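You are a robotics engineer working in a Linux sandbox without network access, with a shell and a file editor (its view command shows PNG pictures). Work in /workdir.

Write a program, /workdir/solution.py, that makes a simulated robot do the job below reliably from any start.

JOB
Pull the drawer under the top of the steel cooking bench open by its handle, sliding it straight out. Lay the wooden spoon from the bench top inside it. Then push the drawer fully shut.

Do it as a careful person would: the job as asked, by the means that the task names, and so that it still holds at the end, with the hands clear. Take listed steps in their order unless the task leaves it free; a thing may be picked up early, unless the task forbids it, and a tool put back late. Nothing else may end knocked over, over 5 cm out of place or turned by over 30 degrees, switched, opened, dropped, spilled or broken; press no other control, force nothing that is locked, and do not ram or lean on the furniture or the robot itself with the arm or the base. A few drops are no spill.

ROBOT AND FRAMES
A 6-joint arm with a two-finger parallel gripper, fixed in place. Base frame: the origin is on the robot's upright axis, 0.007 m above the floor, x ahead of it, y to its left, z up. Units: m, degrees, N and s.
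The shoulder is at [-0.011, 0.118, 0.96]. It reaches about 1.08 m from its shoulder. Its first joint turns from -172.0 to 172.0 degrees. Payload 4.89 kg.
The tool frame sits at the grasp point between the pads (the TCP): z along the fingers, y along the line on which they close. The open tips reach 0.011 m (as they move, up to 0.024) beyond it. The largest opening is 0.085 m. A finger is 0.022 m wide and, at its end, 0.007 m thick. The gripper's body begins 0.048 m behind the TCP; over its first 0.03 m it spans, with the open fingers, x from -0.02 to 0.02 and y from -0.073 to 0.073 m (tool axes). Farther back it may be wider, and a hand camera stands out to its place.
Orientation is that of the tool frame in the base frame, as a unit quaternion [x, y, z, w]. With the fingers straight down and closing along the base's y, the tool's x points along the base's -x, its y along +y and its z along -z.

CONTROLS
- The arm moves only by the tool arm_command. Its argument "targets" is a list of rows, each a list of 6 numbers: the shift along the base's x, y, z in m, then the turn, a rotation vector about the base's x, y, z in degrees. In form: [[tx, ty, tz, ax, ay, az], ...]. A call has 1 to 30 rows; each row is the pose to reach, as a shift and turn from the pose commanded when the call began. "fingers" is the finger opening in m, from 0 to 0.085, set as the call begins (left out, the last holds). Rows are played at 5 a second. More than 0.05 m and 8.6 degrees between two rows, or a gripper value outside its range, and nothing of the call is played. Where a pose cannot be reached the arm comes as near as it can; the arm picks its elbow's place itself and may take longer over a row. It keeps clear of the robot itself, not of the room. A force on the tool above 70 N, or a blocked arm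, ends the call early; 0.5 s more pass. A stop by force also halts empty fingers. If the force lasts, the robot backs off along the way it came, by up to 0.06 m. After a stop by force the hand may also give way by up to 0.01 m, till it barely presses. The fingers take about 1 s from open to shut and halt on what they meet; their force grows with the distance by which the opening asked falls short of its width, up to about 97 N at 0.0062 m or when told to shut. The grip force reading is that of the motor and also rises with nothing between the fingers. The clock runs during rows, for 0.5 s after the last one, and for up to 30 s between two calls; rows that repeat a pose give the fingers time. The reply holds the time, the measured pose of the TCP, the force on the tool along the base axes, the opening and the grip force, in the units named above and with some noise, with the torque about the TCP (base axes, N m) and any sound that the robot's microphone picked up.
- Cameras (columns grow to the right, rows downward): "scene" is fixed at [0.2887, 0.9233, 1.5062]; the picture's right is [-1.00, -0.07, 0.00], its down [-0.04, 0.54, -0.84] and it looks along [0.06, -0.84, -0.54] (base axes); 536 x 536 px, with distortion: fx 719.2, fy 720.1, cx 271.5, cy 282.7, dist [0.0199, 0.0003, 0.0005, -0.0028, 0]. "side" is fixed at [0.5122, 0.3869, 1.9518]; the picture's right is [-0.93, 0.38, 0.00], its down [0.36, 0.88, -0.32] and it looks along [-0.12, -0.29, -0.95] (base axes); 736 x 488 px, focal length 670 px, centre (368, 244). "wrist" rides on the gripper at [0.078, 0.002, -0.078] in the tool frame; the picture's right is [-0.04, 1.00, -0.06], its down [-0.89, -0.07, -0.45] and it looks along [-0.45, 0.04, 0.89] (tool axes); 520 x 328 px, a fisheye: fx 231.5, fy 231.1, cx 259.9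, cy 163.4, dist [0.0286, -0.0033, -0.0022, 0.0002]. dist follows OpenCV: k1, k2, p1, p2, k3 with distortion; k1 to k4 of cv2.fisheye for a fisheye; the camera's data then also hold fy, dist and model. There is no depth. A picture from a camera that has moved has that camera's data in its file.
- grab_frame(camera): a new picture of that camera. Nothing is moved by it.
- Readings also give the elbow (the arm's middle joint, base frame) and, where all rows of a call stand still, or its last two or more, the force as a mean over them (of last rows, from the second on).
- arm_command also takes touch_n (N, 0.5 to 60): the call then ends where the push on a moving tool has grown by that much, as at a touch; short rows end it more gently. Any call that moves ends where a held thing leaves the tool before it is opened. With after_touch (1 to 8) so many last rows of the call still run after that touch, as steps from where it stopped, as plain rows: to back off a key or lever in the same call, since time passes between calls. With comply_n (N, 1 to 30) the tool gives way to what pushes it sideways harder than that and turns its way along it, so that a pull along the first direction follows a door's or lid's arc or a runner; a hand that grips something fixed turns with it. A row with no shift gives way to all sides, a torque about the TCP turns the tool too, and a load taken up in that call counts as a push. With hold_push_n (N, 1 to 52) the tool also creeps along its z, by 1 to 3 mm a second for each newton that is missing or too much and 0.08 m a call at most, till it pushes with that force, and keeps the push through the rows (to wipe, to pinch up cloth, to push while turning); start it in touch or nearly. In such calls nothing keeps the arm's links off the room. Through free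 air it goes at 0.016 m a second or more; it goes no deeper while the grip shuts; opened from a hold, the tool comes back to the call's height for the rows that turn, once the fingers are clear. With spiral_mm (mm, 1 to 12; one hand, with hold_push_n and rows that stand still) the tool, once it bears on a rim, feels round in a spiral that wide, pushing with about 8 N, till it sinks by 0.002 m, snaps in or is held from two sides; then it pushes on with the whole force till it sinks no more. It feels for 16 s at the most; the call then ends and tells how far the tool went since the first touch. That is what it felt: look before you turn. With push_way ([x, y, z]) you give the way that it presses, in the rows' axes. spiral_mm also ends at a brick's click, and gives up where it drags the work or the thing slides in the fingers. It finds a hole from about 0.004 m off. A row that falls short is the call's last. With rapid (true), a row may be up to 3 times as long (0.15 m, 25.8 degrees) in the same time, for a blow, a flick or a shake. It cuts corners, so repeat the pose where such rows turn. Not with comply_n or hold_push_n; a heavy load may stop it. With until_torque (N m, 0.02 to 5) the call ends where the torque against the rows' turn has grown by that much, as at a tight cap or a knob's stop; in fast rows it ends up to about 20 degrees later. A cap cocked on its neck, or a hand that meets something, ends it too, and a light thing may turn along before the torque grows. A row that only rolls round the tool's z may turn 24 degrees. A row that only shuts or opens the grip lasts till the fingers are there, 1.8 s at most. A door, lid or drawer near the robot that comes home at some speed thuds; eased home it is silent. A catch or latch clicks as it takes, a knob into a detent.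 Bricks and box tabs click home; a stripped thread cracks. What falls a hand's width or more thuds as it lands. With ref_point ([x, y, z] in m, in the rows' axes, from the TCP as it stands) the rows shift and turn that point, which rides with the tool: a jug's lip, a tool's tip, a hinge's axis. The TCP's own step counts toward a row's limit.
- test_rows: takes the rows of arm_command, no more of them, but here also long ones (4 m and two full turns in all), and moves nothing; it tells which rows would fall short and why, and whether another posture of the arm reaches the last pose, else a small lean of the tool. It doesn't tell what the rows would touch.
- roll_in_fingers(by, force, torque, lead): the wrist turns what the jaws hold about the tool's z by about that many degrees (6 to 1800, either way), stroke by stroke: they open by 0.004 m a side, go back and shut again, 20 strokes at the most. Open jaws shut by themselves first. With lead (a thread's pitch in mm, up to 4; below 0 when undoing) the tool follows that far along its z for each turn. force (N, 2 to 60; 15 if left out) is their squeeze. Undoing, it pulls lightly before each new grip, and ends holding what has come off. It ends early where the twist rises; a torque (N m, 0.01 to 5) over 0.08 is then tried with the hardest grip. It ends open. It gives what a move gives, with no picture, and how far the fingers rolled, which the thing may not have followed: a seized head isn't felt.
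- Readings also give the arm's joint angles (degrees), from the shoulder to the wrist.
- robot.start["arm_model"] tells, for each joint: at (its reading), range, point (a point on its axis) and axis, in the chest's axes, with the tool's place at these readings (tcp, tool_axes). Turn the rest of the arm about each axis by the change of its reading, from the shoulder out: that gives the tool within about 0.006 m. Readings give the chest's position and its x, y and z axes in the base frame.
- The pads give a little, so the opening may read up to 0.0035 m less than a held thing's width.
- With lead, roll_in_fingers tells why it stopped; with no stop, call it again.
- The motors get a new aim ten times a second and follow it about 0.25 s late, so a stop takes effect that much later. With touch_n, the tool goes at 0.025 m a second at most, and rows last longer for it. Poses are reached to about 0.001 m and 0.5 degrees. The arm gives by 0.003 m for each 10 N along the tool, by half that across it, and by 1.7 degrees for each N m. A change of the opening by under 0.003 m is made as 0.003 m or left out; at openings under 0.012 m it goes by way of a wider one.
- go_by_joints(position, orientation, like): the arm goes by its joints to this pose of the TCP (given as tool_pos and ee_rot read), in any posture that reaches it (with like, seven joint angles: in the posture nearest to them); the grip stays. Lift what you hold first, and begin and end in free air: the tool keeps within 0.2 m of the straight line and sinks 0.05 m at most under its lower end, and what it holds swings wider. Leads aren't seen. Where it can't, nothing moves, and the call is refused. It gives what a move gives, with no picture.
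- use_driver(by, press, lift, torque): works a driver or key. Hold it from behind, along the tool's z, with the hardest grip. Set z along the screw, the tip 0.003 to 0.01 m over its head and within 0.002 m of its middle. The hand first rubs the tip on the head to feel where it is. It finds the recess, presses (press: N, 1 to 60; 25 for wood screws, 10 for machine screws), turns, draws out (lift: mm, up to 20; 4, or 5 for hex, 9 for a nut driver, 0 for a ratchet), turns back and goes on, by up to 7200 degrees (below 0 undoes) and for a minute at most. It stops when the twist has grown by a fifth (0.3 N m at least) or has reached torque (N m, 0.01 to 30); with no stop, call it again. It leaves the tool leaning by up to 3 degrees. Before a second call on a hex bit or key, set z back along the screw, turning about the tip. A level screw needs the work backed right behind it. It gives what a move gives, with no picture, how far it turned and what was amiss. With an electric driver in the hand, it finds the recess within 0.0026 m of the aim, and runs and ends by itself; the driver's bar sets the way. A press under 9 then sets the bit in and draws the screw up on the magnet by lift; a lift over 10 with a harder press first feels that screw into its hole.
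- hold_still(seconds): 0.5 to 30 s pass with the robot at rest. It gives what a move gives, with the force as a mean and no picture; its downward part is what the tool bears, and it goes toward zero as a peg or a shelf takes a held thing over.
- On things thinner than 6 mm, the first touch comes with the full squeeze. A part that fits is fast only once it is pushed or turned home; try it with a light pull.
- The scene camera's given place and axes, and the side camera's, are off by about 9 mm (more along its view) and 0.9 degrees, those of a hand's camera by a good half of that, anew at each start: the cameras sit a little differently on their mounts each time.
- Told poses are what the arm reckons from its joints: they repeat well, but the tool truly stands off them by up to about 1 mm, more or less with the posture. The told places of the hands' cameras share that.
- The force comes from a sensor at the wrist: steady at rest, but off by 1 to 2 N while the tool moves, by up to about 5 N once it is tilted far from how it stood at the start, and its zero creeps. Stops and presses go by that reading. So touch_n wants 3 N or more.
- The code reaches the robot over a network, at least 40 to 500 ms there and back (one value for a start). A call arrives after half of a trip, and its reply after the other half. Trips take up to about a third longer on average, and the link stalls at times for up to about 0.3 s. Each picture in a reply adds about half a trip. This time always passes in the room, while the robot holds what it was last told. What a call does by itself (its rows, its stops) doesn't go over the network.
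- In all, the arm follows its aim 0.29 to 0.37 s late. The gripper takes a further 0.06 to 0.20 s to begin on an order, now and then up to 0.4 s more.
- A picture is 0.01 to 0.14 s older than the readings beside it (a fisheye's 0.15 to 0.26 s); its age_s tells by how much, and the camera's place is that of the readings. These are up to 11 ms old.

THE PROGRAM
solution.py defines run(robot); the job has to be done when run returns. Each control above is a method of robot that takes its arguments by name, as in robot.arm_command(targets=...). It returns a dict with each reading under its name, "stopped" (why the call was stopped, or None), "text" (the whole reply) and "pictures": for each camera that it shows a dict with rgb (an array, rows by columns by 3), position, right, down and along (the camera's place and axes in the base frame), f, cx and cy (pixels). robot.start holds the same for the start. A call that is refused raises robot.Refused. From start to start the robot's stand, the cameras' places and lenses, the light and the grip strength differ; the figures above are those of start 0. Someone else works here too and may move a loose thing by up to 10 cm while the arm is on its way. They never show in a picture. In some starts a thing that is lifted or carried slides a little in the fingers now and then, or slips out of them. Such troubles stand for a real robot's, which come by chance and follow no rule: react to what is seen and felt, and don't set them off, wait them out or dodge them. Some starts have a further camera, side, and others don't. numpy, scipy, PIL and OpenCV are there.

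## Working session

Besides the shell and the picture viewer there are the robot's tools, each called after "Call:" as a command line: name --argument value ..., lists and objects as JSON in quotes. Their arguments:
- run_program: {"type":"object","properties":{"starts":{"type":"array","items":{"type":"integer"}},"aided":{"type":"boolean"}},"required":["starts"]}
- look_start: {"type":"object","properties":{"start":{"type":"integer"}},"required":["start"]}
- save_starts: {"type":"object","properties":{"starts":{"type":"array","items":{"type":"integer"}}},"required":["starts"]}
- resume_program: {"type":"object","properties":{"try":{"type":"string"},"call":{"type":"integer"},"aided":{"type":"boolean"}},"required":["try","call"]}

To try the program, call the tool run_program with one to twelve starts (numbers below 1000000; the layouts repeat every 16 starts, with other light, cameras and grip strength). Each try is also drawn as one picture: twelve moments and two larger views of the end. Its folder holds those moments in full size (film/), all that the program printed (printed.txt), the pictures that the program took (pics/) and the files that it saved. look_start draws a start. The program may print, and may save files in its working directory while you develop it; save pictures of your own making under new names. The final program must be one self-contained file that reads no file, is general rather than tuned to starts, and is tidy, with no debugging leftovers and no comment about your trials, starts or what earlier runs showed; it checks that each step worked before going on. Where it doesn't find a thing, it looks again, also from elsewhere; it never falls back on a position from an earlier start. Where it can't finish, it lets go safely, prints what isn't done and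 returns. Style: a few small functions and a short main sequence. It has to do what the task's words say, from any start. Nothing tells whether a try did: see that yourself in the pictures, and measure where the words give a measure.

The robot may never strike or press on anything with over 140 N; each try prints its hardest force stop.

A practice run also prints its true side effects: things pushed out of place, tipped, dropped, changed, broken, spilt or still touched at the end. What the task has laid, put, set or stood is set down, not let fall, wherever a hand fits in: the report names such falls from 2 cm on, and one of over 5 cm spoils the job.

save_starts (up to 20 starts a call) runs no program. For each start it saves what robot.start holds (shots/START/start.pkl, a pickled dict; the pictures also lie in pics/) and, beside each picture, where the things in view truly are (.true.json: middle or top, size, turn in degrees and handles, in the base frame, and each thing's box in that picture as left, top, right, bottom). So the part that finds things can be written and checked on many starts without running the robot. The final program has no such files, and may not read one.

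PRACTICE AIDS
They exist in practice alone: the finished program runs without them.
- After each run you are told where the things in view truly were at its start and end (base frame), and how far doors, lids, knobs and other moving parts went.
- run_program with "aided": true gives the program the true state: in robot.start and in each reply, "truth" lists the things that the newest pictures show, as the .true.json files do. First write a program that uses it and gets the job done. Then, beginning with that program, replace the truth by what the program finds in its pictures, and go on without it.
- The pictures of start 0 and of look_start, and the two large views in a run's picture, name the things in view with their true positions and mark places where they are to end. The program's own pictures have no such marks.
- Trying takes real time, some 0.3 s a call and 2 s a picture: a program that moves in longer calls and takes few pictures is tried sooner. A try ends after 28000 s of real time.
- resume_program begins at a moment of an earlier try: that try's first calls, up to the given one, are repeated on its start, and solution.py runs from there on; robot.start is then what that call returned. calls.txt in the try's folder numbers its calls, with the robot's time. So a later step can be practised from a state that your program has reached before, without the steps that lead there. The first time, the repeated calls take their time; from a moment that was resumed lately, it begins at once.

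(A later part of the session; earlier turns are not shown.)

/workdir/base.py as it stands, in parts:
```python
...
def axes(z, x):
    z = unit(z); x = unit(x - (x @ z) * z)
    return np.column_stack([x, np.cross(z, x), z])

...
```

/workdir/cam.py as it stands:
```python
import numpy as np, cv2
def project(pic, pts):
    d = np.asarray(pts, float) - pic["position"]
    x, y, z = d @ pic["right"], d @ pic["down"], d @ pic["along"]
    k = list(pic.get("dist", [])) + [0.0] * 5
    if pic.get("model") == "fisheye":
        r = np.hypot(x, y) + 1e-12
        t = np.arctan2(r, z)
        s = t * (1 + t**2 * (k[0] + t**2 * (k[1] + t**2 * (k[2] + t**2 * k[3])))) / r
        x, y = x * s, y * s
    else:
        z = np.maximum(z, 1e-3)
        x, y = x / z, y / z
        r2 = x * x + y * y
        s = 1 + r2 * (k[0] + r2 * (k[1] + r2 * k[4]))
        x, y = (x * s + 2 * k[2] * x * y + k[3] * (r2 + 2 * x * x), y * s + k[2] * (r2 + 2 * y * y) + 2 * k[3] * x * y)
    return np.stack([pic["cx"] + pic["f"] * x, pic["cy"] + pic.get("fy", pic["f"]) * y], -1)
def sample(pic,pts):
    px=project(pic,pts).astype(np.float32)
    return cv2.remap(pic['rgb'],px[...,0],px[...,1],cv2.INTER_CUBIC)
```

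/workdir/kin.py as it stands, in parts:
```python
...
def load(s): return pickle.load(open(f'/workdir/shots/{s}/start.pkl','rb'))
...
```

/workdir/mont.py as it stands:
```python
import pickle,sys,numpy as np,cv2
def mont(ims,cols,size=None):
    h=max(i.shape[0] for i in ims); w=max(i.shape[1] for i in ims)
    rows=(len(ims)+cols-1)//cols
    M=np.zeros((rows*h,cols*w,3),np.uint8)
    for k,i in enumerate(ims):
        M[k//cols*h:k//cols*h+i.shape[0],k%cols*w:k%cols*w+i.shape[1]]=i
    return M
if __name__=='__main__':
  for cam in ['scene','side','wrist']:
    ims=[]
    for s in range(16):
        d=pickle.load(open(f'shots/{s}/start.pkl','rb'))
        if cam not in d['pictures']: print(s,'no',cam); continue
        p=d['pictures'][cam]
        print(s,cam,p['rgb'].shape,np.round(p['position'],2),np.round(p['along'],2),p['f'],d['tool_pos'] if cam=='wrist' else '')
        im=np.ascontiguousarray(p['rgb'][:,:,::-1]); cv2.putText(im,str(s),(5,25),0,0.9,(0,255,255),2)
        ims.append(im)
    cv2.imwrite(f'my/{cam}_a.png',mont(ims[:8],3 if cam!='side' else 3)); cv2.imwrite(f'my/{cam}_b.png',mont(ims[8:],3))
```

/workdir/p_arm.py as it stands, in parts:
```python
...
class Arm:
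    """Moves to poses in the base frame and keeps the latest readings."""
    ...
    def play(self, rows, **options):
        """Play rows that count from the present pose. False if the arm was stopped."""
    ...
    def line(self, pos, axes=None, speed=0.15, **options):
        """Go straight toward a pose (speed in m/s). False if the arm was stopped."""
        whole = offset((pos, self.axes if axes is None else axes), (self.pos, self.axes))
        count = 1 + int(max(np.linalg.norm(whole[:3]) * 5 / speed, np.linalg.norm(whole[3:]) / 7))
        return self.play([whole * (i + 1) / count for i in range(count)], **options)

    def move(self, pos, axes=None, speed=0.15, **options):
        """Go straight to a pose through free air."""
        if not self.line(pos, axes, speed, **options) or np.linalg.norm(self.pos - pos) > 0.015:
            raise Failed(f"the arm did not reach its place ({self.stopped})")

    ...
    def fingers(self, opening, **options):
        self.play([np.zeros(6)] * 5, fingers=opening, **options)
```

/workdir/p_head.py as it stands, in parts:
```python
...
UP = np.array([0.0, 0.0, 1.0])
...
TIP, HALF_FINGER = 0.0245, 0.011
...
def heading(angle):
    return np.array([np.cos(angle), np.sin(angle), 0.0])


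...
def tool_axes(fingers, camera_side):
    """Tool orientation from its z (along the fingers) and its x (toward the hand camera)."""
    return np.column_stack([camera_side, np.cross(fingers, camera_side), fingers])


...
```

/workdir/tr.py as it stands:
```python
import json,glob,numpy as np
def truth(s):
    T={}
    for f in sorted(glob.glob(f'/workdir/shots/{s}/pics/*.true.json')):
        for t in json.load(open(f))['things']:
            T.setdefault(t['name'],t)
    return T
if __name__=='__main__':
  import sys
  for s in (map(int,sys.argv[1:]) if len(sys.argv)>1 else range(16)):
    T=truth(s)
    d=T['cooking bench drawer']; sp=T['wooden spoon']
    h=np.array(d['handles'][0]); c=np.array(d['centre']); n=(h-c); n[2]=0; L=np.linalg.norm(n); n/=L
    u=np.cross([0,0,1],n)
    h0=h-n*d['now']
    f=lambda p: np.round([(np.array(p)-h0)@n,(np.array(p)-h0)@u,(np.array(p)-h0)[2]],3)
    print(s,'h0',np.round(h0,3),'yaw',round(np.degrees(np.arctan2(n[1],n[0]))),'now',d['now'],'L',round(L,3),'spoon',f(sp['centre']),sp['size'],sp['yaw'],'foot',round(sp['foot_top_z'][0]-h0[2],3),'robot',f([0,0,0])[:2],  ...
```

```bash
cd /workdir; cut -c1-230 runs/004_start4/log.txt | sed 's/"joints allow[^"]*",\? \?//' | tail -38; python3 -c "
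import pickle,cv2,numpy as np
from mont import mont
V=pickle.load(open('runs/004_start4/views.pkl','rb'))
cv2.imwrite('my/z.png',mont([V[k]['rgb'][:,:,::-1] for k in ['v0','open','s0','s1','s2','s3','s4','in','shut']],3))
"
```

```text
56.2 [ 0.0775 -0.1299 -0.0602] F [ 0.6 -1.8  1.9] T [0.09, 0.11, -0.22] gap 0.0 46.8 [ -33.   38.    0.  116.   63. -102.  -90.] []
58.0 [ 0.0779 -0.1302 -0.06  ] F [ 0.6 -1.9  2.2] T [0.13, 0.14, -0.22] gap 0.0 45.9 [ -33.   38.    0.  116.   63. -102.  -90.] ['mean force: [1.69, 0.57, 1.9]']
62.3 [ 0.0389 -0.1304 -0.0598] F [ 1.1 -1.   1.1] T [0.05, 0.07, -0.06] gap 0.0 46.5 [-37.  38.   0. 114.  62. -97. -90.] ["stopped in row 19: the force on the tool changed by as much as was asked; the commanded pose now lies on t
63.3 [ 0.0467 -0.1297 -0.0596] F [-0.1 -1.5  1.7] T [0.09, 0.08, -0.12] gap 0.0 46.5 [-36.  38.   0. 114.  62. -98. -90.] []
65.8 [ 0.0467 -0.1298 -0.0596] F [-0.3 -1.   1.2] T [0.03, 0.02, -0.03] gap 0.0436 0.0 [-36.  38.   0. 114.  62. -98. -90.] ['mean force: [1.12, -0.2, 1.75]']
69.1 [ 0.018  -0.1301 -0.0599] F [ 0.4 -0.9  1.1] T [0.02, 0.05, -0.1] gap 0.0436 0.0 [-39.  39.   0. 113.  61. -95. -90.] []
71.5 [ 0.0181 -0.13   -0.0614] F [1.  0.5 0.5] T [0.42, 0.68, -0.19] gap 0.0241 58.4 [-40.  39.   0. 113.  61. -95. -90.] ['mean force: [0.75, 0.32, 0.12]']
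74.0 [ 0.0676 -0.1305 -0.0613] F [0.  3.5 1.3] T [-1.14, -0.92, 0.41] gap 0.0241 57.5 [ -34.   38.    0.  115.   63. -101.  -90.] []
79.7 [ 0.4072 -0.132  -0.0612] F [-0.7 -3.6  2. ] T [-0.27, 0.15, 0.06] gap 0.0241 57.9 [   9.   42.    0.  106.   58. -144.  -90.] []
81.9 [ 0.4075 -0.1305 -0.0605] F [ 0.5 -0.8  1.2] T [0.05, 0.04, -0.09] gap 0.0409 0.0 [   9.   42.    0.  106.   58. -144.  -90.] ['mean force: [1.44, 0.11, -0.04]']
83.0 [ 0.4398 -0.1304 -0.0604] F [-0.  -1.2  1.1] T [0.05, -0.01, -0.07] gap 0.0409 0.0 [  12.   43.    0.  103.   56. -147.  -90.] []
85.1 [ 0.4391 -0.1306  0.1401] F [ 0.9 -0.9  0.6] T [-0.03, -0.04, -0.2] gap 0.0409 0.1 [  12.   24.    0.   97.   30. -147.  -90.] []
87.9 [ 0.1499 -0.1296  0.1499] F [ 1.3 -1.   1.1] T [0.04, 0.02, -0.2] gap 0.0409 0.1 [ -24.   14.    0.  110.   34. -110.  -90.] []
92.8 [ 0.1498 -0.13    0.1498] F [-0.1  1.2 -0.7] T [-0.02, -0.17, -0.05] gap 0.0409 0.1 [-32.  21.   0.  78.  99.  90.  63.] []
95.1 [ 0.1499 -0.1301  0.1497] F [-0.4  1.1 -0.7] T [0.03, -0.15, -0.05] gap 0.0851 0.1 [-32.  21.   0.  78.  99.  90.  63.] ['mean force: [-1.19, -0.04, -0.44]']
98.4 [0.3032 0.0003 0.3008] F [-0.3 -0.4  0.1] T [0.07, 0.07, -0.02] gap 0.0851 0.1 [-22.  -1.   0.  82.  81.  90.  72.] []
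99.4 [ 0.3041 -0.0006  0.2997] F [-0.2 -0.1  0.3] T [0.02, 0.02, -0.03] gap 0.0851 0.0 [-22.  -0.   0.  82.  81.  90.  72.] []
105.2 [-0.0813  0.0814  0.2202] F [ 0.4 -0.5 -0.4] T [-0.05, 0.08, -0.02] gap 0.0851 0.0 [-62.  10.   0.  81.  92.  90.  33.] []
106.1 [-0.081   0.0813  0.2203] F [ 0.5 -0.3 -0.7] T [-0.08, 0.05, -0.02] gap 0.0851 0.2 [-62.  10.   0.  81.  92.  90.  33.] []
108.0 [-0.1219  0.0814  0.0999] F [ 0.4 -0.4 -0.4] T [-0.1, 0.05, -0.02] gap 0.0851 0.0 [-64.  17.   0.  91. 108.  90.  31.] []
109.3 [-0.1213  0.0805  0.0505] F [-0.6 -0.5 -0.2] T [0.08, 0.07, -0.02] gap 0.0452 0.0 [-64.  19.   0.  95. 115.  90.  31.] []
112.0 [-0.122   0.0813  0.0274] F [ 0.2 -0.1 -0.1] T [-0.02, 0.0, -0.01] gap 0.0452 0.1 [-64.  21.   0.  97. 118.  90.  31.] []
114.6 [-0.1219  0.0813  0.0275] F [ 0.1  0.3 -0.7] T [0.02, -0.01, -0.02] gap 0.0119 57.4 [-64.  21.   0.  97. 118.  90.  31.] ['mean force: [-0.33, 0.17, -0.03]']
116.4 [-0.1218  0.0814  0.0673] F [-0.4  0.2 -1.3] T [0.09, -0.03, -0.04] gap 0.0119 57.8 [-64.  18.   0.  94. 112.  90.  31.] []
120.6 [0.2009 0.0321 0.0648] F [-0.4  0.6 -0.6] T [0.09, -0.09, -0.03] gap 0.0119 57.2 [-35.   2.   0. 114. 116.  90.   7.] []
124.6 [ 0.2006  0.0314 -0.1153] F [-0.3 -0.2 -1.1] T [0.07, 0.05, -0.01] gap 0.0119 58.1 [-35.  21.   0. 126. 147.  90.   7.] []
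129.0 [ 0.2004  0.0317 -0.1516] F [-0.3  0.2  1.2] T [-0.09, -0.12, -0.04] gap 0.0119 57.9 [-35.  26.   0. 127. 154.  90.   7.] ["stopped in row 18: the force on the tool changed by as much as was asked; the commanded pose now lie
131.1 [ 0.2007  0.0311 -0.152 ] F [-1.1 -0.2  0.2] T [0.16, 0.0, -0.03] gap 0.0353 0.1 [-35.  26.   0. 126. 152.  90.   7.] ['mean force: [-0.09, -1.03, 0.03]']
134.0 [0.2008 0.0317 0.1647] F [ 0.1  0.8 -1.1] T [-0.02, -0.11, -0.04] gap 0.0356 0.0 [-35.  -2.   0. 103. 101.  90.   7.] []
136.6 [0.2007 0.0316 0.1644] F [ 0.1  0.7 -1.3] T [-0.03, -0.11, -0.04] gap 0.0851 0.0 [-35.  -2.   0. 103. 101.  90.   7.] ['mean force: [-0.69, 0.18, -1.21]']
139.2 [ 0.4545 -0.0002  0.1004] F [-1.4  0.4  0. ] T [0.16, -0.12, 0.0] gap 0.0 45.8 [  3.   8.   0. 103. 109. 107.  98.] []
140.9 [ 0.4531  0.0003 -0.0423] F [-0.8  0.8  0.5] T [0.1, -0.16, 0.03] gap 0.0 46.0 [  3.  18.   0. 114. 130. 107.  98.] []
147.7 [ 0.3814 -0.0003 -0.0419] F [-0.5  0.4 -0.5] T [0.14, -0.15, 0.02] gap 0.0 46.7 [ -5.  16.   0. 118. 135. 107.  89.] []
149.1 [ 0.3746 -0.     -0.0418] F [-0.2  0.4  0. ] T [0.07, -0.1, 0.0] gap 0.0 46.8 [ -6.  16.   0. 118. 135. 107.  89.] []
154.8 [ 0.0801 -0.0004 -0.0427] F [-0.2  1.  -0.3] T [0.06, -0.13, 0.02] gap 0.0 46.8 [-38.  20.   0. 117. 146. 104.  55.] []
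160.5 [ 0.0334 -0.0001 -0.0414] F [ 0.8  0.5 -1.3] T [0.06, -0.13, 0.01] gap 0.0 46.7 [-42.  22.   0. 114. 146. 103.  51.] ['heard: click', "stopped in row 26: the force on the tool changed by as much as was asked; the commanded p
161.7 [ 0.0727  0.0008 -0.0424] F [-0.7  0.4 -0.7] T [0.04, -0.12, 0.0] gap 0.0 46.3 [-39.  20.   0. 116. 146. 104.  54.] []
163.8 [ 0.0498 -0.0001  0.1511] F [ 0.3  0.4 -1.2] T [-0.03, -0.07, -0.03] gap 0.0851 0.2 [-47.  10.   0.  92. 102.  90.  48.] []
```

View /workdir/my/z.png

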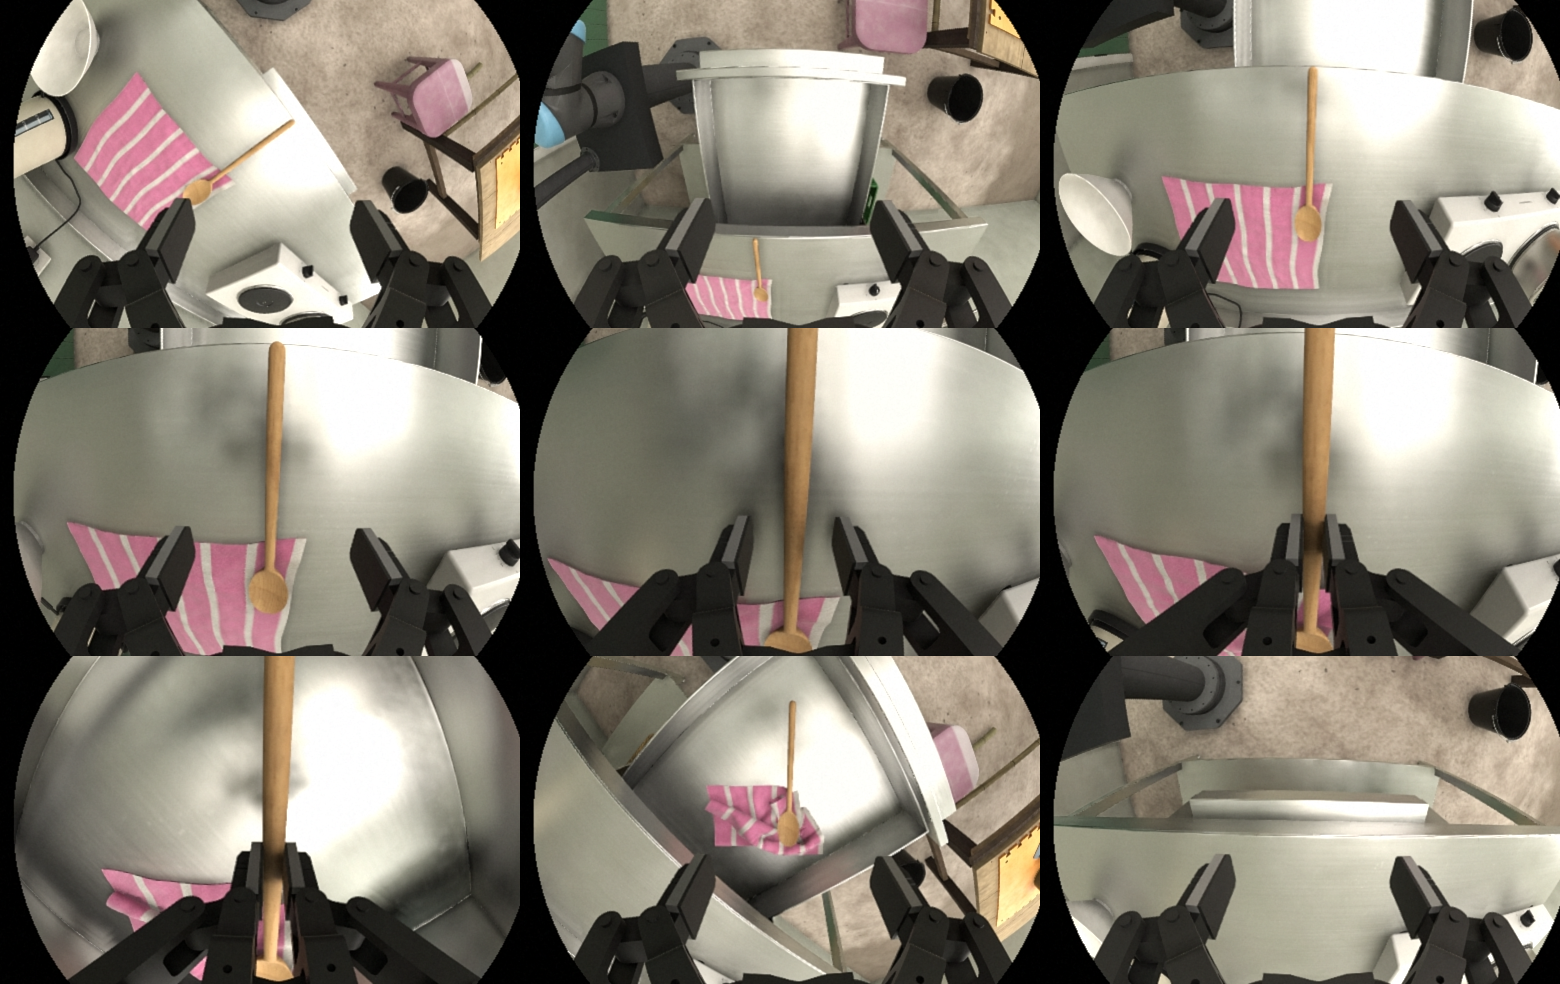

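```bash
cd /workdir; sed -n 50,58p runs/004_start4/calls.txt; cat > dev2.py <<'E'
import pickle,time
np.set_printoptions(suppress=True,linewidth=200,precision=4)
def run(robot):
    arm=Arm(robot); V=[]
    def show(tag):
        r=robot.grab_frame(camera='scene'); V.append(r['pictures']['scene'])
        T={t['name']:t for t in r['truth']}; c=T.get('dish cloth',{}); s=T.get('wooden spoon',{})
        print(tag,s.get('centre'),s.get('tilt'),s.get('foot_top_z'),c.get('centre'),c.get('top_z'),c.get('own_corners',[0])[0],arm.force)
    show('pre')
    arm.fingers(0.0); show('grip')
    for dz in (0.01,0.015,0.015,0.02,0.03,0.04,0.05):
        arm.line(arm.pos+dz*UP,speed=0.05); show(dz)
    pickle.dump(V,open('views.pkl','wb'))
E
cat p_head.py p_arm.py p_pull.py dev2.py > solution.py
```

```text
50 108.0 s arm_command
51 108.0 s grab_frame
52 109.3 s arm_command
53 112.0 s arm_command
54 112.1 s grab_frame
55 114.6 s arm_command
56 116.4 s arm_command
57 116.5 s grab_frame
58 120.6 s arm_command
```

Call:
resume_program --try "004_start4" --call 54 --aided true

```text
start 4: the program ran to its end; ended at 126 s after 17 calls; force stops 0; side effects: dish cloth was pushed out of place; wooden spoon is still touched; picture: runs/005_start4/film.png
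truly, at the start (base frame, m): cooking bench drawer middle [0.522, -0.535, 0.766], slid to 0.0 (shut 0.0, open 0.495); wooden spoon middle [0.442, -0.516, 0.914], turned -95.0 degrees; noodle bowl middle [0.039, -0.553, 0.951], turned -107.0 degrees; kettle switch middle [0.001, -0.685, 0.944], turned to 0.0 degrees (shut 0.0, open 14.0); dish cloth middle [0.308, -0.687, 0.907], its own corners [[0.478, -0.545, 0.907], [0.178, -0.518, 0.908], [0.145, -0.82, 0.907], [0.446, -0.846, 0.907]], 100% lying open; kettle lid middle [0.045, -0.786, 1.121], turned to -0.0 degrees (shut 0.0, open 82.0); kettle middle [0.017, -0.783, 1.02], turned 175.0 degrees; kettle base middle [0.048, -0.786, 0.917], turned 175.0 degrees
truly, at the end (base frame, m): cooking bench drawer middle [0.552, -0.147, 0.766], slid to 0.3891 (shut 0.0, open 0.495); wooden spoon middle [0.442, -0.515, 1.094], turned -94.0 degrees; cooking bench drawer inside top [0.542, -0.275, 0.725], turned 175.0 degrees; dish cloth middle [0.375, -0.658, 0.963], its own corners [[0.47, -0.626, 1.026], [0.323, -0.493, 0.908], [0.229, -0.782, 0.907], [0.487, -0.683, 0.907]], 56% lying open; right hot plate heat dial middle [0.783, -0.587, 0.949], turned to 210.0 degrees (shut 210.0, open 0.0); noodle bowl middle [0.039, -0.553, 0.951], turned -107.0 degrees
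truly, parts that move: cooking bench drawer slides from 0 (shut) to 495 (open) mm: 0 at the start, 0 to 389.1 on the way, 389.1 at the end; kettle switch turns from 0 (shut) to 14 (open) degrees: 0 at the start, 0 to 0 on the way, 0 at the end; kettle lid turns from 0 (shut) to 82 (open) degrees: -0 at the start, -0 to -0 on the way, -0 at the end; right hot plate heat dial turns from 210 (shut) to 0 (open) degrees: 210 at the start, 210 to 210 on the way, 210 at the end
pre [0.442, -0.516, 0.914] 3 [0.904, 0.924] [0.308, -0.687, 0.907] 0.912 [0.478, -0.545, 0.907] [0.  0.3 0.2]
grip [0.442, -0.516, 0.914] 3 [0.904, 0.924] [0.312, -0.685, 0.907] 0.917 [0.48, -0.555, 0.907] [ 0.5  0.  -0.3]
0.01 [0.442, -0.516, 0.924] 3 [0.914, 0.934] [0.312, -0.684, 0.908] 0.925 [0.481, -0.559, 0.907] [-0.9 -0.1 -1.6]
0.015 [0.442, -0.516, 0.94] 3 [0.93, 0.949] [0.318, -0.683, 0.91] 0.94 [0.479, -0.568, 0.908] [-0.8 -0.5 -1.9]
0.015 [0.442, -0.516, 0.955] 3 [0.945, 0.964] [0.319, -0.682, 0.913] 0.955 [0.479, -0.569, 0.921] [-0.4 -0.8 -1.1]
0.02 [0.442, -0.516, 0.974] 3 [0.965, 0.984] [0.321, -0.68, 0.917] 0.973 [0.48, -0.562, 0.938] [-0.2 -0.4 -1.2]
0.03 [0.442, -0.515, 1.005] 3 [0.995, 1.014] [0.331, -0.677, 0.925] 1.003 [0.478, -0.626, 0.941] [ 0.3 -0.2 -1.7]
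0.04 [0.442, -0.515, 1.045] 3 [1.035, 1.054] [0.348, -0.67, 0.94] 1.043 [0.477, -0.629, 0.982] [ 0.3  0.5 -1.4]
0.05 [0.442, -0.515, 1.094] 3 [1.085, 1.104] [0.375, -0.658, 0.963] 1.092 [0.47, -0.626, 1.026] [-0.6 -0.8 -1. ]
```

```bash
cd /workdir; cat > v5.py <<'E'
import pickle,cv2,numpy as np,sys
from mont import mont
from cam import project
V=pickle.load(open(f'runs/{sys.argv[1]}/views.pkl','rb'))
c=project(V[0],np.array(eval(sys.argv[2]))).astype(int)
ims=[cv2.resize(cv2.getRectSubPix(np.ascontiguousarray(v['rgb'][:,:,::-1]),(110,110),(float(c[0]),float(c[1]))),None,fx=3.4,fy=3.4,interpolation=cv2.INTER_CUBIC) for v in V[:8]]
cv2.imwrite('my/z.png',mont(ims,4))
E
python3 v5.py 005_start4 "[0.43,-0.62,0.95]"
```

```text
(no output)
```

View /workdir/my/z.png

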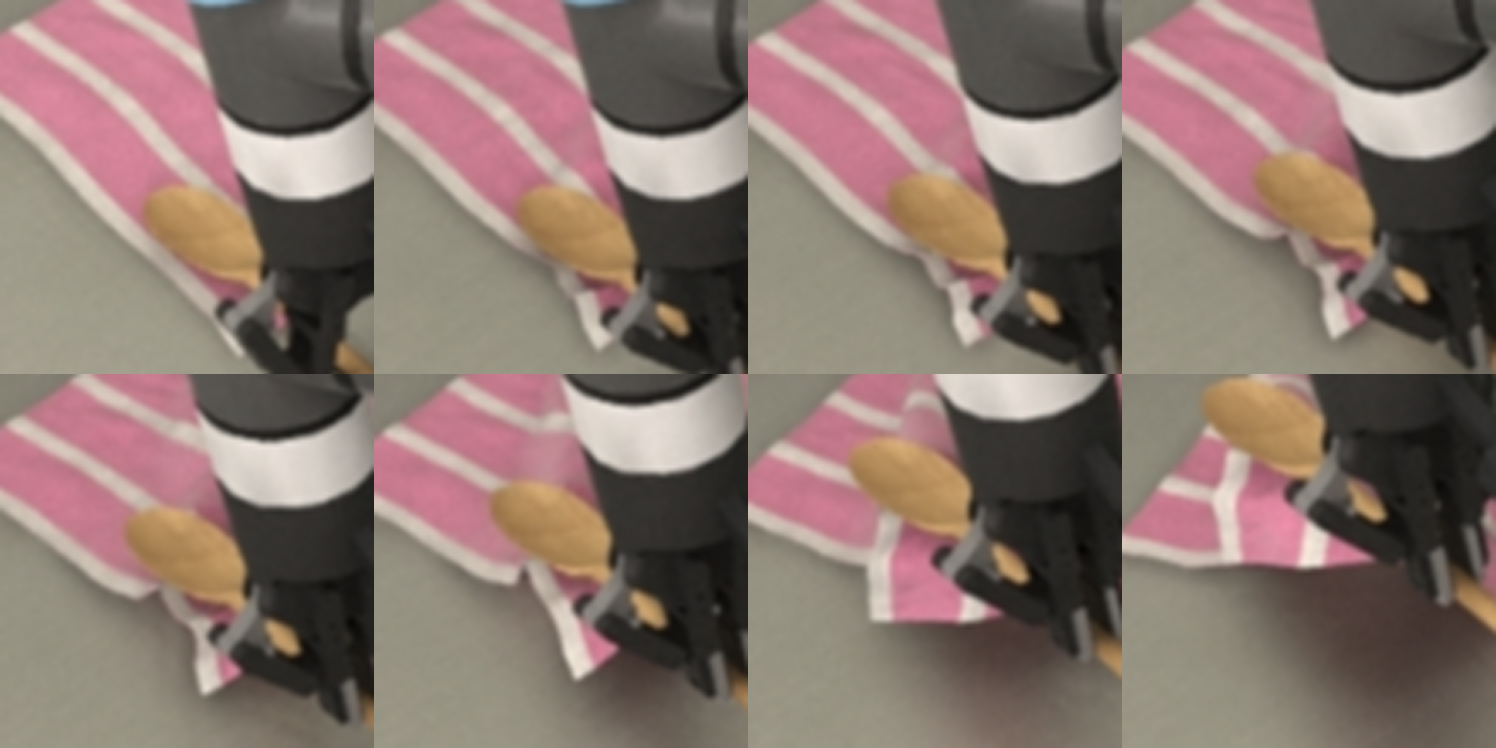

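```bash
cd /workdir; python3 - <<'E'
s=open('dev2.py').read()
s=s.replace("    arm.fingers(0.0); show('grip')\n","    for g in (0.02,0.015,0.011):\n        arm.fingers(g); show(('grip',g,arm.gap))\n").replace("(0.01,0.015,0.015,0.02,0.03,0.04,0.05)","(0.01,0.015,0.03)")
open('dev2.py','w').write(s)
E
cat p_head.py p_arm.py p_pull.py dev2.py > solution.py
```

```text
(no output)
```

Call:
resume_program --try "004_start4" --call 54 --aided true

```text
start 4: the program ran to its end; ended at 123 s after 13 calls; force stops 0; side effects: wooden spoon is still touched; picture: runs/006_start4/film.png
truly, at the start (base frame, m): cooking bench drawer middle [0.522, -0.535, 0.766], slid to 0.0 (shut 0.0, open 0.495); wooden spoon middle [0.442, -0.516, 0.914], turned -95.0 degrees; noodle bowl middle [0.039, -0.553, 0.951], turned -107.0 degrees; kettle switch middle [0.001, -0.685, 0.944], turned to 0.0 degrees (shut 0.0, open 14.0); dish cloth middle [0.308, -0.687, 0.907], its own corners [[0.478, -0.545, 0.907], [0.178, -0.518, 0.908], [0.145, -0.82, 0.907], [0.446, -0.846, 0.907]], 100% lying open; kettle lid middle [0.045, -0.786, 1.121], turned to -0.0 degrees (shut 0.0, open 82.0); kettle middle [0.017, -0.783, 1.02], turned 175.0 degrees; kettle base middle [0.048, -0.786, 0.917], turned 175.0 degrees
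truly, at the end (base frame, m): cooking bench drawer middle [0.552, -0.147, 0.766], slid to 0.3891 (shut 0.0, open 0.495); wooden spoon middle [0.442, -0.515, 0.964], turned -94.0 degrees; cooking bench drawer inside top [0.542, -0.275, 0.725], turned 175.0 degrees; dish cloth middle [0.315, -0.683, 0.911], its own corners [[0.487, -0.572, 0.907], [0.19, -0.515, 0.908], [0.153, -0.816, 0.907], [0.455, -0.833, 0.907]], 97% lying open; right hot plate heat dial middle [0.783, -0.587, 0.949], turned to 210.0 degrees (shut 210.0, open 0.0); noodle bowl middle [0.039, -0.553, 0.951], turned -107.0 degrees
truly, parts that move: cooking bench drawer slides from 0 (shut) to 495 (open) mm: 0 at the start, 0 to 389.1 on the way, 389.1 at the end; kettle switch turns from 0 (shut) to 14 (open) degrees: 0 at the start, 0 to 0 on the way, 0 at the end; kettle lid turns from 0 (shut) to 82 (open) degrees: -0 at the start, -0 to -0 on the way, -0 at the end; right hot plate heat dial turns from 210 (shut) to 0 (open) degrees: 210 at the start, 210 to 210 on the way, 210 at the end
pre [0.442, -0.516, 0.914] 3 [0.904, 0.924] [0.308, -0.687, 0.907] 0.912 [0.478, -0.545, 0.907] [0.  0.3 0.2]
('grip', 0.02, 0.0205) [0.442, -0.516, 0.914] 3 [0.904, 0.924] [0.308, -0.687, 0.907] 0.912 [0.478, -0.545, 0.907] [-0.4  0.5 -0.2]
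('grip', 0.015, 0.0152) [0.442, -0.516, 0.914] 3 [0.904, 0.924] [0.308, -0.687, 0.907] 0.912 [0.478, -0.545, 0.907] [-0.1  0.6  0.3]
('grip', 0.011, 0.0119) [0.442, -0.516, 0.915] 3 [0.904, 0.925] [0.311, -0.686, 0.907] 0.917 [0.481, -0.555, 0.907] [0.4 0.  0.8]
0.01 [0.442, -0.516, 0.922] 3 [0.906, 0.938] [0.311, -0.685, 0.907] 0.918 [0.482, -0.555, 0.907] [-0.2  0.5 -1.3]
0.015 [0.442, -0.516, 0.937] 4 [0.919, 0.955] [0.311, -0.685, 0.909] 0.933 [0.481, -0.559, 0.908] [ 1.  -0.3 -1.2]
0.03 [0.442, -0.515, 0.964] 6 [0.94, 0.988] [0.315, -0.683, 0.911] 0.952 [0.487, -0.573, 0.907] [ 0.1 -0.1 -1. ]
```

```bash
cd /workdir; cat > dev2h.py <<'E'
import pickle,time
np.set_printoptions(suppress=True,linewidth=200,precision=4)
def run(robot):
    arm=Arm(robot); V=[]
    def show(tag):
        r=robot.grab_frame(camera='scene'); V.append(r['pictures']['scene'])
        T={t['name']:t for t in r['truth']}; c=T.get('dish cloth',{}); s=T.get('wooden spoon',{})
        print(tag,arm.gap,s.get('centre'),s.get('yaw'),s.get('tilt'),s.get('foot_top_z'),'|',c.get('centre'),c.get('top_z'),c.get('own_corners',[0])[0])
    x,y=arm.axes[:,0],arm.axes[:,1]
    show('pre')
    test(arm,show,x,y)
    pickle.dump(V,open('views.pkl','wb'))
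E
cat > dev2.py <<'E'
def test(arm,show,x,y):
    p=arm.pos
    arm.line(p+0.019*y,speed=0.02); show('nudge')
    arm.line(p+0.025*y,speed=0.02); show('nudge')
    arm.line(p+0.045*y,speed=0.02); show('nudge')
    arm.line(p+0.03*y,speed=0.02)
    arm.fingers(0.0); show('grip')
    arm.line(arm.pos+0.02*UP,speed=0.05); show('lift')
    arm.line(arm.pos+0.03*UP,speed=0.05); show('lift')
E
cat p_head.py p_arm.py p_pull.py dev2h.py dev2.py > solution.py
```

```text
(no output)
```

Call:
resume_program --try "004_start4" --call 54 --aided true

```text
start 4: the program ran to its end; ended at 125 s after 14 calls; force stops 0; side effects: wooden spoon is still touched; picture: runs/007_start4/film.png
truly, at the start (base frame, m): cooking bench drawer middle [0.522, -0.535, 0.766], slid to 0.0 (shut 0.0, open 0.495); wooden spoon middle [0.442, -0.516, 0.914], turned -95.0 degrees; noodle bowl middle [0.039, -0.553, 0.951], turned -107.0 degrees; kettle switch middle [0.001, -0.685, 0.944], turned to 0.0 degrees (shut 0.0, open 14.0); dish cloth middle [0.308, -0.687, 0.907], its own corners [[0.478, -0.545, 0.907], [0.178, -0.518, 0.908], [0.145, -0.82, 0.907], [0.446, -0.846, 0.907]], 100% lying open; kettle lid middle [0.045, -0.786, 1.121], turned to -0.0 degrees (shut 0.0, open 82.0); kettle middle [0.017, -0.783, 1.02], turned 175.0 degrees; kettle base middle [0.048, -0.786, 0.917], turned 175.0 degrees
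truly, at the end (base frame, m): cooking bench drawer middle [0.552, -0.147, 0.766], slid to 0.3891 (shut 0.0, open 0.495); wooden spoon middle [0.471, -0.521, 0.966], turned -94.0 degrees; cooking bench drawer inside top [0.542, -0.275, 0.725], turned 175.0 degrees; dish cloth middle [0.347, -0.674, 0.907], its own corners [[0.529, -0.552, 0.907], [0.235, -0.493, 0.908], [0.17, -0.79, 0.907], [0.467, -0.847, 0.907]], 100% lying open; right hot plate heat dial middle [0.783, -0.587, 0.949], turned to 210.0 degrees (shut 210.0, open 0.0); noodle bowl middle [0.039, -0.553, 0.951], turned -107.0 degrees
truly, parts that move: cooking bench drawer slides from 0 (shut) to 495 (open) mm: 0 at the start, 0 to 389.1 on the way, 389.1 at the end; kettle switch turns from 0 (shut) to 14 (open) degrees: 0 at the start, 0 to 0 on the way, 0 at the end; kettle lid turns from 0 (shut) to 82 (open) degrees: -0 at the start, -0 to -0 on the way, -0 at the end; right hot plate heat dial turns from 210 (shut) to 0 (open) degrees: 210 at the start, 210 to 210 on the way, 210 at the end
pre 0.0452 [0.442, -0.516, 0.914] -95.0 3 [0.904, 0.924] | [0.308, -0.687, 0.907] 0.912 [0.478, -0.545, 0.907]
nudge 0.0452 [0.443, -0.516, 0.914] -96.0 5 [0.904, 0.925] | [0.309, -0.686, 0.907] 0.917 [0.479, -0.546, 0.909]
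nudge 0.0452 [0.448, -0.517, 0.914] -99.0 7 [0.903, 0.926] | [0.309, -0.686, 0.907] 0.913 [0.48, -0.547, 0.907]
nudge 0.0452 [0.463, -0.52, 0.916] -108.0 14 [0.9, 0.931] | [0.313, -0.683, 0.907] 0.92 [0.488, -0.554, 0.907]
grip 0.0119 [0.472, -0.522, 0.916] -94.0 21 [0.898, 0.935] | [0.347, -0.676, 0.908] 0.931 [0.515, -0.555, 0.91]
lift 0.0119 [0.471, -0.521, 0.936] -94.0 21 [0.918, 0.955] | [0.347, -0.674, 0.907] 0.91 [0.529, -0.552, 0.907]
lift 0.0119 [0.471, -0.521, 0.966] -94.0 21 [0.948, 0.985] | [0.347, -0.674, 0.907] 0.91 [0.529, -0.552, 0.907]
```

```bash
cd /workdir; python3 -c "
from tr import *; import os
for s in sorted(map(int,os.listdir('shots'))):
    T=truth(s)
    if 'dish cloth' in T: c=T['dish cloth']; print(s,round(c['top_z']-c['centre'][2],3),round(c['top_z']-T['wooden spoon']['foot_top_z'][0],3),end='; ')
"; cat > dev2.py <<'E'
def test(arm,show,x,y):
    arm.fingers(0.0); show('grip')
    arm.line(arm.pos+0.05*UP,speed=0.05); show('lift')
    A=arm.axes; c=arm.pos+0.018*A[:,2]
    def turn(ax,d):
        B=Rotation.from_rotvec(ax*d,degrees=True).as_matrix()@A
        arm.line(c-0.018*B[:,2],B); show(('turn',d))
    turn(x,30); turn(x,-30); turn(x,0); turn(y,-15); turn(y,15); turn(x,0)
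    arm.play([[0,0,0.03,0,0,0],[0,0,0,0,0,0]]*3,rapid=True); show('shake z')
    arm.play([np.r_[0.03*x,0,0,0],np.zeros(6)]*3,rapid=True); show('shake x')
E
cat p_head.py p_arm.py p_pull.py dev2h.py dev2.py > solution.py
```

```text
2 0.005 0.007; 4 0.005 0.008; 5 0.005 0.007; 8 0.005 0.008; 16 0.005 0.007; 19 0.005 0.007; 21 0.005 0.007; 26 0.005 0.007; 27 0.005 0.007; 30 0.005 0.007; 
```

Call:
resume_program --try "004_start4" --call 54 --aided true

```text
start 4: the program ran to its end; ended at 132 s after 21 calls; force stops 0; side effects: wooden spoon is still touched; picture: runs/008_start4/film.png
truly, at the start (base frame, m): cooking bench drawer middle [0.522, -0.535, 0.766], slid to 0.0 (shut 0.0, open 0.495); wooden spoon middle [0.442, -0.516, 0.914], turned -95.0 degrees; noodle bowl middle [0.039, -0.553, 0.951], turned -107.0 degrees; kettle switch middle [0.001, -0.685, 0.944], turned to 0.0 degrees (shut 0.0, open 14.0); dish cloth middle [0.308, -0.687, 0.907], its own corners [[0.478, -0.545, 0.907], [0.178, -0.518, 0.908], [0.145, -0.82, 0.907], [0.446, -0.846, 0.907]], 100% lying open; kettle lid middle [0.045, -0.786, 1.121], turned to -0.0 degrees (shut 0.0, open 82.0); kettle middle [0.017, -0.783, 1.02], turned 175.0 degrees; kettle base middle [0.048, -0.786, 0.917], turned 175.0 degrees
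truly, at the end (base frame, m): cooking bench drawer middle [0.552, -0.147, 0.766], slid to 0.3891 (shut 0.0, open 0.495); wooden spoon middle [0.442, -0.516, 0.964], turned -94.0 degrees; cooking bench drawer inside top [0.542, -0.275, 0.725], turned 175.0 degrees; dish cloth middle [0.331, -0.671, 0.913], its own corners [[0.489, -0.6, 0.907], [0.21, -0.51, 0.908], [0.177, -0.812, 0.907], [0.478, -0.789, 0.907]], 88% lying open; right hot plate heat dial middle [0.783, -0.587, 0.949], turned to 210.0 degrees (shut 210.0, open 0.0); noodle bowl middle [0.039, -0.553, 0.951], turned -107.0 degrees
truly, parts that move: cooking bench drawer slides from 0 (shut) to 495 (open) mm: 0 at the start, 0 to 389.1 on the way, 389.1 at the end; kettle switch turns from 0 (shut) to 14 (open) degrees: 0 at the start, 0 to 0 on the way, 0 at the end; kettle lid turns from 0 (shut) to 82 (open) degrees: -0 at the start, -0 to -0 on the way, -0 at the end; right hot plate heat dial turns from 210 (shut) to 0 (open) degrees: 210 at the start, 210 to 210 on the way, 210 at the end
pre 0.0452 [0.442, -0.516, 0.914] -95.0 3 [0.904, 0.924] | [0.308, -0.687, 0.907] 0.912 [0.478, -0.545, 0.907]
grip 0.0119 [0.442, -0.516, 0.914] -94.0 3 [0.904, 0.924] | [0.312, -0.685, 0.907] 0.917 [0.48, -0.555, 0.907]
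lift 0.0119 [0.442, -0.516, 0.965] -94.0 3 [0.955, 0.974] | [0.32, -0.68, 0.915] 0.965 [0.48, -0.577, 0.929]
('turn', 30) 0.0119 [0.442, -0.516, 0.965] -94.0 27 [0.947, 0.983] | [0.32, -0.68, 0.916] 0.968 [0.459, -0.558, 0.914]
('turn', -30) 0.0119 [0.442, -0.516, 0.964] -94.0 33 [0.944, 0.985] | [0.323, -0.681, 0.914] 0.965 [0.491, -0.592, 0.907]
('turn', 0) 0.0119 [0.442, -0.516, 0.965] -94.0 3 [0.956, 0.974] | [0.322, -0.681, 0.913] 0.963 [0.488, -0.596, 0.907]
('turn', -15) 0.0119 [0.442, -0.514, 0.975] -94.0 15 [0.928, 1.023] | [0.33, -0.675, 0.925] 1.0 [0.474, -0.616, 0.931]
('turn', 15) 0.0119 [0.443, -0.515, 0.954] -94.0 15 [0.907, 1.001] | [0.333, -0.677, 0.909] 0.931 [0.508, -0.589, 0.907]
('turn', 0) 0.0119 [0.441, -0.516, 0.965] -94.0 3 [0.954, 0.975] | [0.332, -0.678, 0.913] 0.964 [0.486, -0.606, 0.907]
shake z 0.0119 [0.442, -0.516, 0.964] -94.0 3 [0.954, 0.974] | [0.332, -0.677, 0.913] 0.963 [0.488, -0.604, 0.907]
shake x 0.0119 [0.442, -0.516, 0.964] -94.0 3 [0.954, 0.974] | [0.331, -0.671, 0.913] 0.963 [0.489, -0.6, 0.907]
```

```bash
cd /workdir; cat > dev2.py <<'E'
def test(arm,show,x,y):
    p=arm.pos
    arm.line(p+0.0175*y,speed=0.02); show('nudge')
    arm.line(p,speed=0.05); show('back')
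    for i in range(3):
        robot.hold_still(seconds=1.5); show('wait')
    arm.fingers(0.0); show('grip')
    arm.line(arm.pos+0.02*UP,speed=0.05); show('lift')
    arm.line(arm.pos+0.03*UP,speed=0.05); show('lift')
    for i in range(3):
        robot.hold_still(seconds=3); show('wait')
E
cat p_head.py p_arm.py p_pull.py dev2h.py dev2.py > solution.py
```

```text
(no output)
```

Call:
resume_program --try "004_start4" --call 54 --aided true

```text
start 4: the program crashed; ended at 115 s after 5 calls; force stops 0; side effects: the hand isn't clear of wooden spoon; picture: runs/009_start4/film.png
truly, at the start (base frame, m): cooking bench drawer middle [0.522, -0.535, 0.766], slid to 0.0 (shut 0.0, open 0.495); wooden spoon middle [0.442, -0.516, 0.914], turned -95.0 degrees; noodle bowl middle [0.039, -0.553, 0.951], turned -107.0 degrees; kettle switch middle [0.001, -0.685, 0.944], turned to 0.0 degrees (shut 0.0, open 14.0); dish cloth middle [0.308, -0.687, 0.907], its own corners [[0.478, -0.545, 0.907], [0.178, -0.518, 0.908], [0.145, -0.82, 0.907], [0.446, -0.846, 0.907]], 100% lying open; kettle lid middle [0.045, -0.786, 1.121], turned to -0.0 degrees (shut 0.0, open 82.0); kettle middle [0.017, -0.783, 1.02], turned 175.0 degrees; kettle base middle [0.048, -0.786, 0.917], turned 175.0 degrees
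truly, at the end (base frame, m): cooking bench drawer middle [0.552, -0.147, 0.766], slid to 0.3891 (shut 0.0, open 0.495); wooden spoon middle [0.442, -0.516, 0.914], turned -95.0 degrees; cooking bench drawer inside top [0.542, -0.275, 0.725], turned 175.0 degrees; dish cloth middle [0.308, -0.687, 0.907], its own corners [[0.478, -0.545, 0.907], [0.178, -0.518, 0.908], [0.145, -0.82, 0.907], [0.446, -0.846, 0.907]], 100% lying open; noodle bowl middle [0.039, -0.553, 0.951], turned -107.0 degrees
truly, parts that move: cooking bench drawer slides from 0 (shut) to 495 (open) mm: 0 at the start, 0 to 389.1 on the way, 389.1 at the end; kettle switch turns from 0 (shut) to 14 (open) degrees: 0 at the start, 0 to 0 on the way, 0 at the end; kettle lid turns from 0 (shut) to 82 (open) degrees: -0 at the start, -0 to -0 on the way, -0 at the end
pre 0.0452 [0.442, -0.516, 0.914] -95.0 3 [0.904, 0.924] | [0.308, -0.687, 0.907] 0.912 [0.478, -0.545, 0.907]
nudge 0.0452 [0.442, -0.516, 0.915] -95.0 4 [0.904, 0.925] | [0.308, -0.687, 0.907] 0.91 [0.478, -0.545, 0.907]
back 0.0452 [0.442, -0.516, 0.914] -95.0 4 [0.904, 0.925] | [0.308, -0.687, 0.907] 0.91 [0.478, -0.545, 0.907]
Traceback (most recent call last):
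  File "solution.py", line 223, in run
    test(arm,show,x,y)
    ~~~~^^^^^^^^^^^^^^
  File "solution.py", line 230, in test
    robot.hold_still(seconds=1.5); show('wait')
    ^^^^^
NameError: name 'robot' is not defined
```

```bash
cd /workdir; cat > dev2.py <<'E'
def test(arm,show,x,y):
    p=arm.pos
    arm.line(p+0.0175*y,speed=0.02); show('nudge')
    arm.line(p,speed=0.05); show('back')
    for i in range(4):
        arm.fingers(0.0); show('grip')
        arm.line(arm.pos+0.04*UP,speed=0.05); show('lift')
        arm.line(p+0.0005*UP,speed=0.05)
        arm.fingers(0.045); show('down')
        arm.robot.hold_still(seconds=5)
        arm.line(p+(i-1)*0.003*y); p=arm.pos
E
cat p_head.py p_arm.py p_pull.py dev2h.py dev2.py > solution.py
```

```text
(no output)
```

Call:
resume_program --try "004_start4" --call 54 --aided true

```text
start 4: the program ran to its end; ended at 176 s after 41 calls; force stops 0; side effects: the hand isn't clear of wooden spoon; picture: runs/010_start4/film.png
truly, at the start (base frame, m): cooking bench drawer middle [0.522, -0.535, 0.766], slid to 0.0 (shut 0.0, open 0.495); wooden spoon middle [0.442, -0.516, 0.914], turned -95.0 degrees; noodle bowl middle [0.039, -0.553, 0.951], turned -107.0 degrees; kettle switch middle [0.001, -0.685, 0.944], turned to 0.0 degrees (shut 0.0, open 14.0); dish cloth middle [0.308, -0.687, 0.907], its own corners [[0.478, -0.545, 0.907], [0.178, -0.518, 0.908], [0.145, -0.82, 0.907], [0.446, -0.846, 0.907]], 100% lying open; kettle lid middle [0.045, -0.786, 1.121], turned to -0.0 degrees (shut 0.0, open 82.0); kettle middle [0.017, -0.783, 1.02], turned 175.0 degrees; kettle base middle [0.048, -0.786, 0.917], turned 175.0 degrees
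truly, at the end (base frame, m): cooking bench drawer middle [0.552, -0.147, 0.766], slid to 0.3891 (shut 0.0, open 0.495); wooden spoon middle [0.444, -0.516, 0.914], turned -94.0 degrees; cooking bench drawer inside top [0.542, -0.275, 0.725], turned 175.0 degrees; dish cloth middle [0.312, -0.684, 0.907], its own corners [[0.482, -0.541, 0.907], [0.181, -0.515, 0.908], [0.148, -0.817, 0.907], [0.45, -0.843, 0.907]], 100% lying open; noodle bowl middle [0.039, -0.553, 0.951], turned -107.0 degrees
truly, parts that move: cooking bench drawer slides from 0 (shut) to 495 (open) mm: 0 at the start, 0 to 389.1 on the way, 389.1 at the end; kettle switch turns from 0 (shut) to 14 (open) degrees: 0 at the start, 0 to 0 on the way, 0 at the end; kettle lid turns from 0 (shut) to 82 (open) degrees: -0 at the start, -0 to -0 on the way, -0 at the end
pre 0.0452 [0.442, -0.516, 0.914] -95.0 3 [0.904, 0.924] | [0.308, -0.687, 0.907] 0.912 [0.478, -0.545, 0.907]
nudge 0.0452 [0.443, -0.516, 0.914] -95.0 3 [0.905, 0.924] | [0.308, -0.687, 0.907] 0.912 [0.478, -0.545, 0.907]
back 0.0452 [0.442, -0.516, 0.914] -95.0 4 [0.904, 0.924] | [0.308, -0.687, 0.907] 0.912 [0.478, -0.545, 0.907]
grip 0.0119 [0.442, -0.516, 0.914] -94.0 3 [0.904, 0.924] | [0.308, -0.687, 0.907] 0.912 [0.478, -0.545, 0.907]
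lift 0.0119 [0.442, -0.516, 0.954] -94.0 3 [0.944, 0.964] | [0.312, -0.684, 0.907] 0.909 [0.481, -0.541, 0.907]
down 0.0455 [0.443, -0.516, 0.914] -94.0 7 [0.903, 0.925] | [0.312, -0.684, 0.907] 0.909 [0.481, -0.541, 0.907]
grip 0.0116 [0.44, -0.516, 0.914] -94.0 7 [0.903, 0.925] | [0.311, -0.684, 0.907] 0.909 [0.48, -0.542, 0.907]
lift 0.0116 [0.44, -0.516, 0.954] -94.0 7 [0.944, 0.965] | [0.311, -0.684, 0.907] 0.909 [0.481, -0.541, 0.907]
down 0.0452 [0.441, -0.516, 0.914] -94.0 10 [0.902, 0.926] | [0.311, -0.684, 0.907] 0.909 [0.481, -0.541, 0.907]
grip 0.0119 [0.44, -0.516, 0.914] -94.0 11 [0.902, 0.926] | [0.311, -0.684, 0.907] 0.909 [0.481, -0.541, 0.907]
lift 0.0119 [0.44, -0.515, 0.954] -94.0 11 [0.942, 0.967] | [0.311, -0.684, 0.907] 0.909 [0.481, -0.541, 0.907]
down 0.0455 [0.441, -0.516, 0.914] -94.0 10 [0.902, 0.926] | [0.311, -0.684, 0.907] 0.909 [0.481, -0.541, 0.907]
grip 0.0119 [0.443, -0.516, 0.914] -95.0 10 [0.902, 0.926] | [0.312, -0.684, 0.907] 0.909 [0.482, -0.541, 0.907]
lift 0.0119 [0.443, -0.516, 0.954] -94.0 10 [0.942, 0.966] | [0.312, -0.684, 0.907] 0.909 [0.482, -0.541, 0.907]
down 0.0452 [0.444, -0.516, 0.914] -94.0 7 [0.903, 0.925] | [0.312, -0.684, 0.907] 0.909 [0.482, -0.541, 0.907]
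```

```bash
cd /workdir; cat > dev3h.py <<'E'
import pickle,time,os
np.set_printoptions(suppress=True,linewidth=200,precision=4)
class X: pass
def run(robot):
    arm=Arm(robot); e=X(); e.arm=arm; e.V=[]; log=open('log.txt','w'); e.rng=rng=np.random.default_rng(int(abs(arm.pos[0])*1e4))
    def state():
        r=robot.grab_frame(camera='wrist'); T={t['name']:t for t in r['truth']}
        if 'dish cloth' not in T or 'wooden spoon' not in T:
            T.update({t['name']:t for t in robot.grab_frame(camera='scene')['truth']})
        return T.get('wooden spoon'),T.get('dish cloth'),r['pictures']['wrist']
    sp={t['name']:t for t in robot.start['truth']}['wooden spoon']; top=sp['foot_top_z'][0]+0.0005
    arm.move(np.r_[arm.pos[:2],1.25],fingers=0.045)
    e.variant=pick_variant(robot,rng)
    for i in range(2):
        x=-heading(np.radians(sp['yaw']+rng.normal(0,0.7))); y=np.cross(-UP,x)
        g=np.array(sp['centre'])+along(e.variant)*x+rng.normal(0,0.001)*y; g[2]=top
        (arm.swing if i==0 else lambda p,x: arm.move(p,tool_axes(-UP,x)))(g+(0.15 if i==0 else 0.06)*UP,x)
        sp,c0,_=state()
    arm.line(g+(TIP+0.003)*UP,speed=0.05)
    def show(tag):
        s,c,p=state()
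        if not c or not s: print(tag,'unseen',file=log); return False
        mv=np.linalg.norm(np.array(c['centre'])-c0['centre']); hi=c['top_z']-top
        e.V.append((tag,p,hi,mv))
        print(f"{tag}:{hi*1000:.0f}/{mv*1000:.0f}/t{s['tilt']}",end=' ',file=log,flush=True)
        return hi>0.013
    e.show,e.x,e.y,e.p=show,x,y,arm.pos
    print(e.variant,end=' ',file=log); show('pre')
    test(e)
    pickle.dump(e.V,open('views.pkl','wb'))
E
cat > dev3.py <<'E'
def pick_variant(robot,rng): return 'ABC'[rng.integers(3)]
def along(v): return 0.06
def test(e):
    arm,show,p,x,y=e.arm,e.show,e.p,e.x,e.y
    def wiggle(a):
        arm.play([np.r_[k*a*y,0,0,0] for k in (0.5,1,1,0,-0.5,-1,-1,0,0)]); show('wig')
    if e.variant=='A':
        arm.fingers(0.0); show('grip')
    if e.variant=='B':
        arm.fingers(0.018); wiggle(0.005); arm.fingers(0.0); show('grip')
    if e.variant=='C':
        arm.fingers(0.018); show('near')
        arm.play([[0,0,z,0,0,0] for z in (0.0005,0.001,0.002,0.004,0.008)],fingers=0.0); show('grip')
    for k in range(4):
        arm.line(p+0.025*UP,speed=0.05)
        if not show('LIFT'): break
        arm.line(p,speed=0.05); arm.fingers(0.018); show('rel'); wiggle(0.005); arm.fingers(0.0); show('grip')
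E
cat p_head.py p_arm.py p_pull.py dev3h.py dev3.py > solution.py
```

```text
(no output)
```

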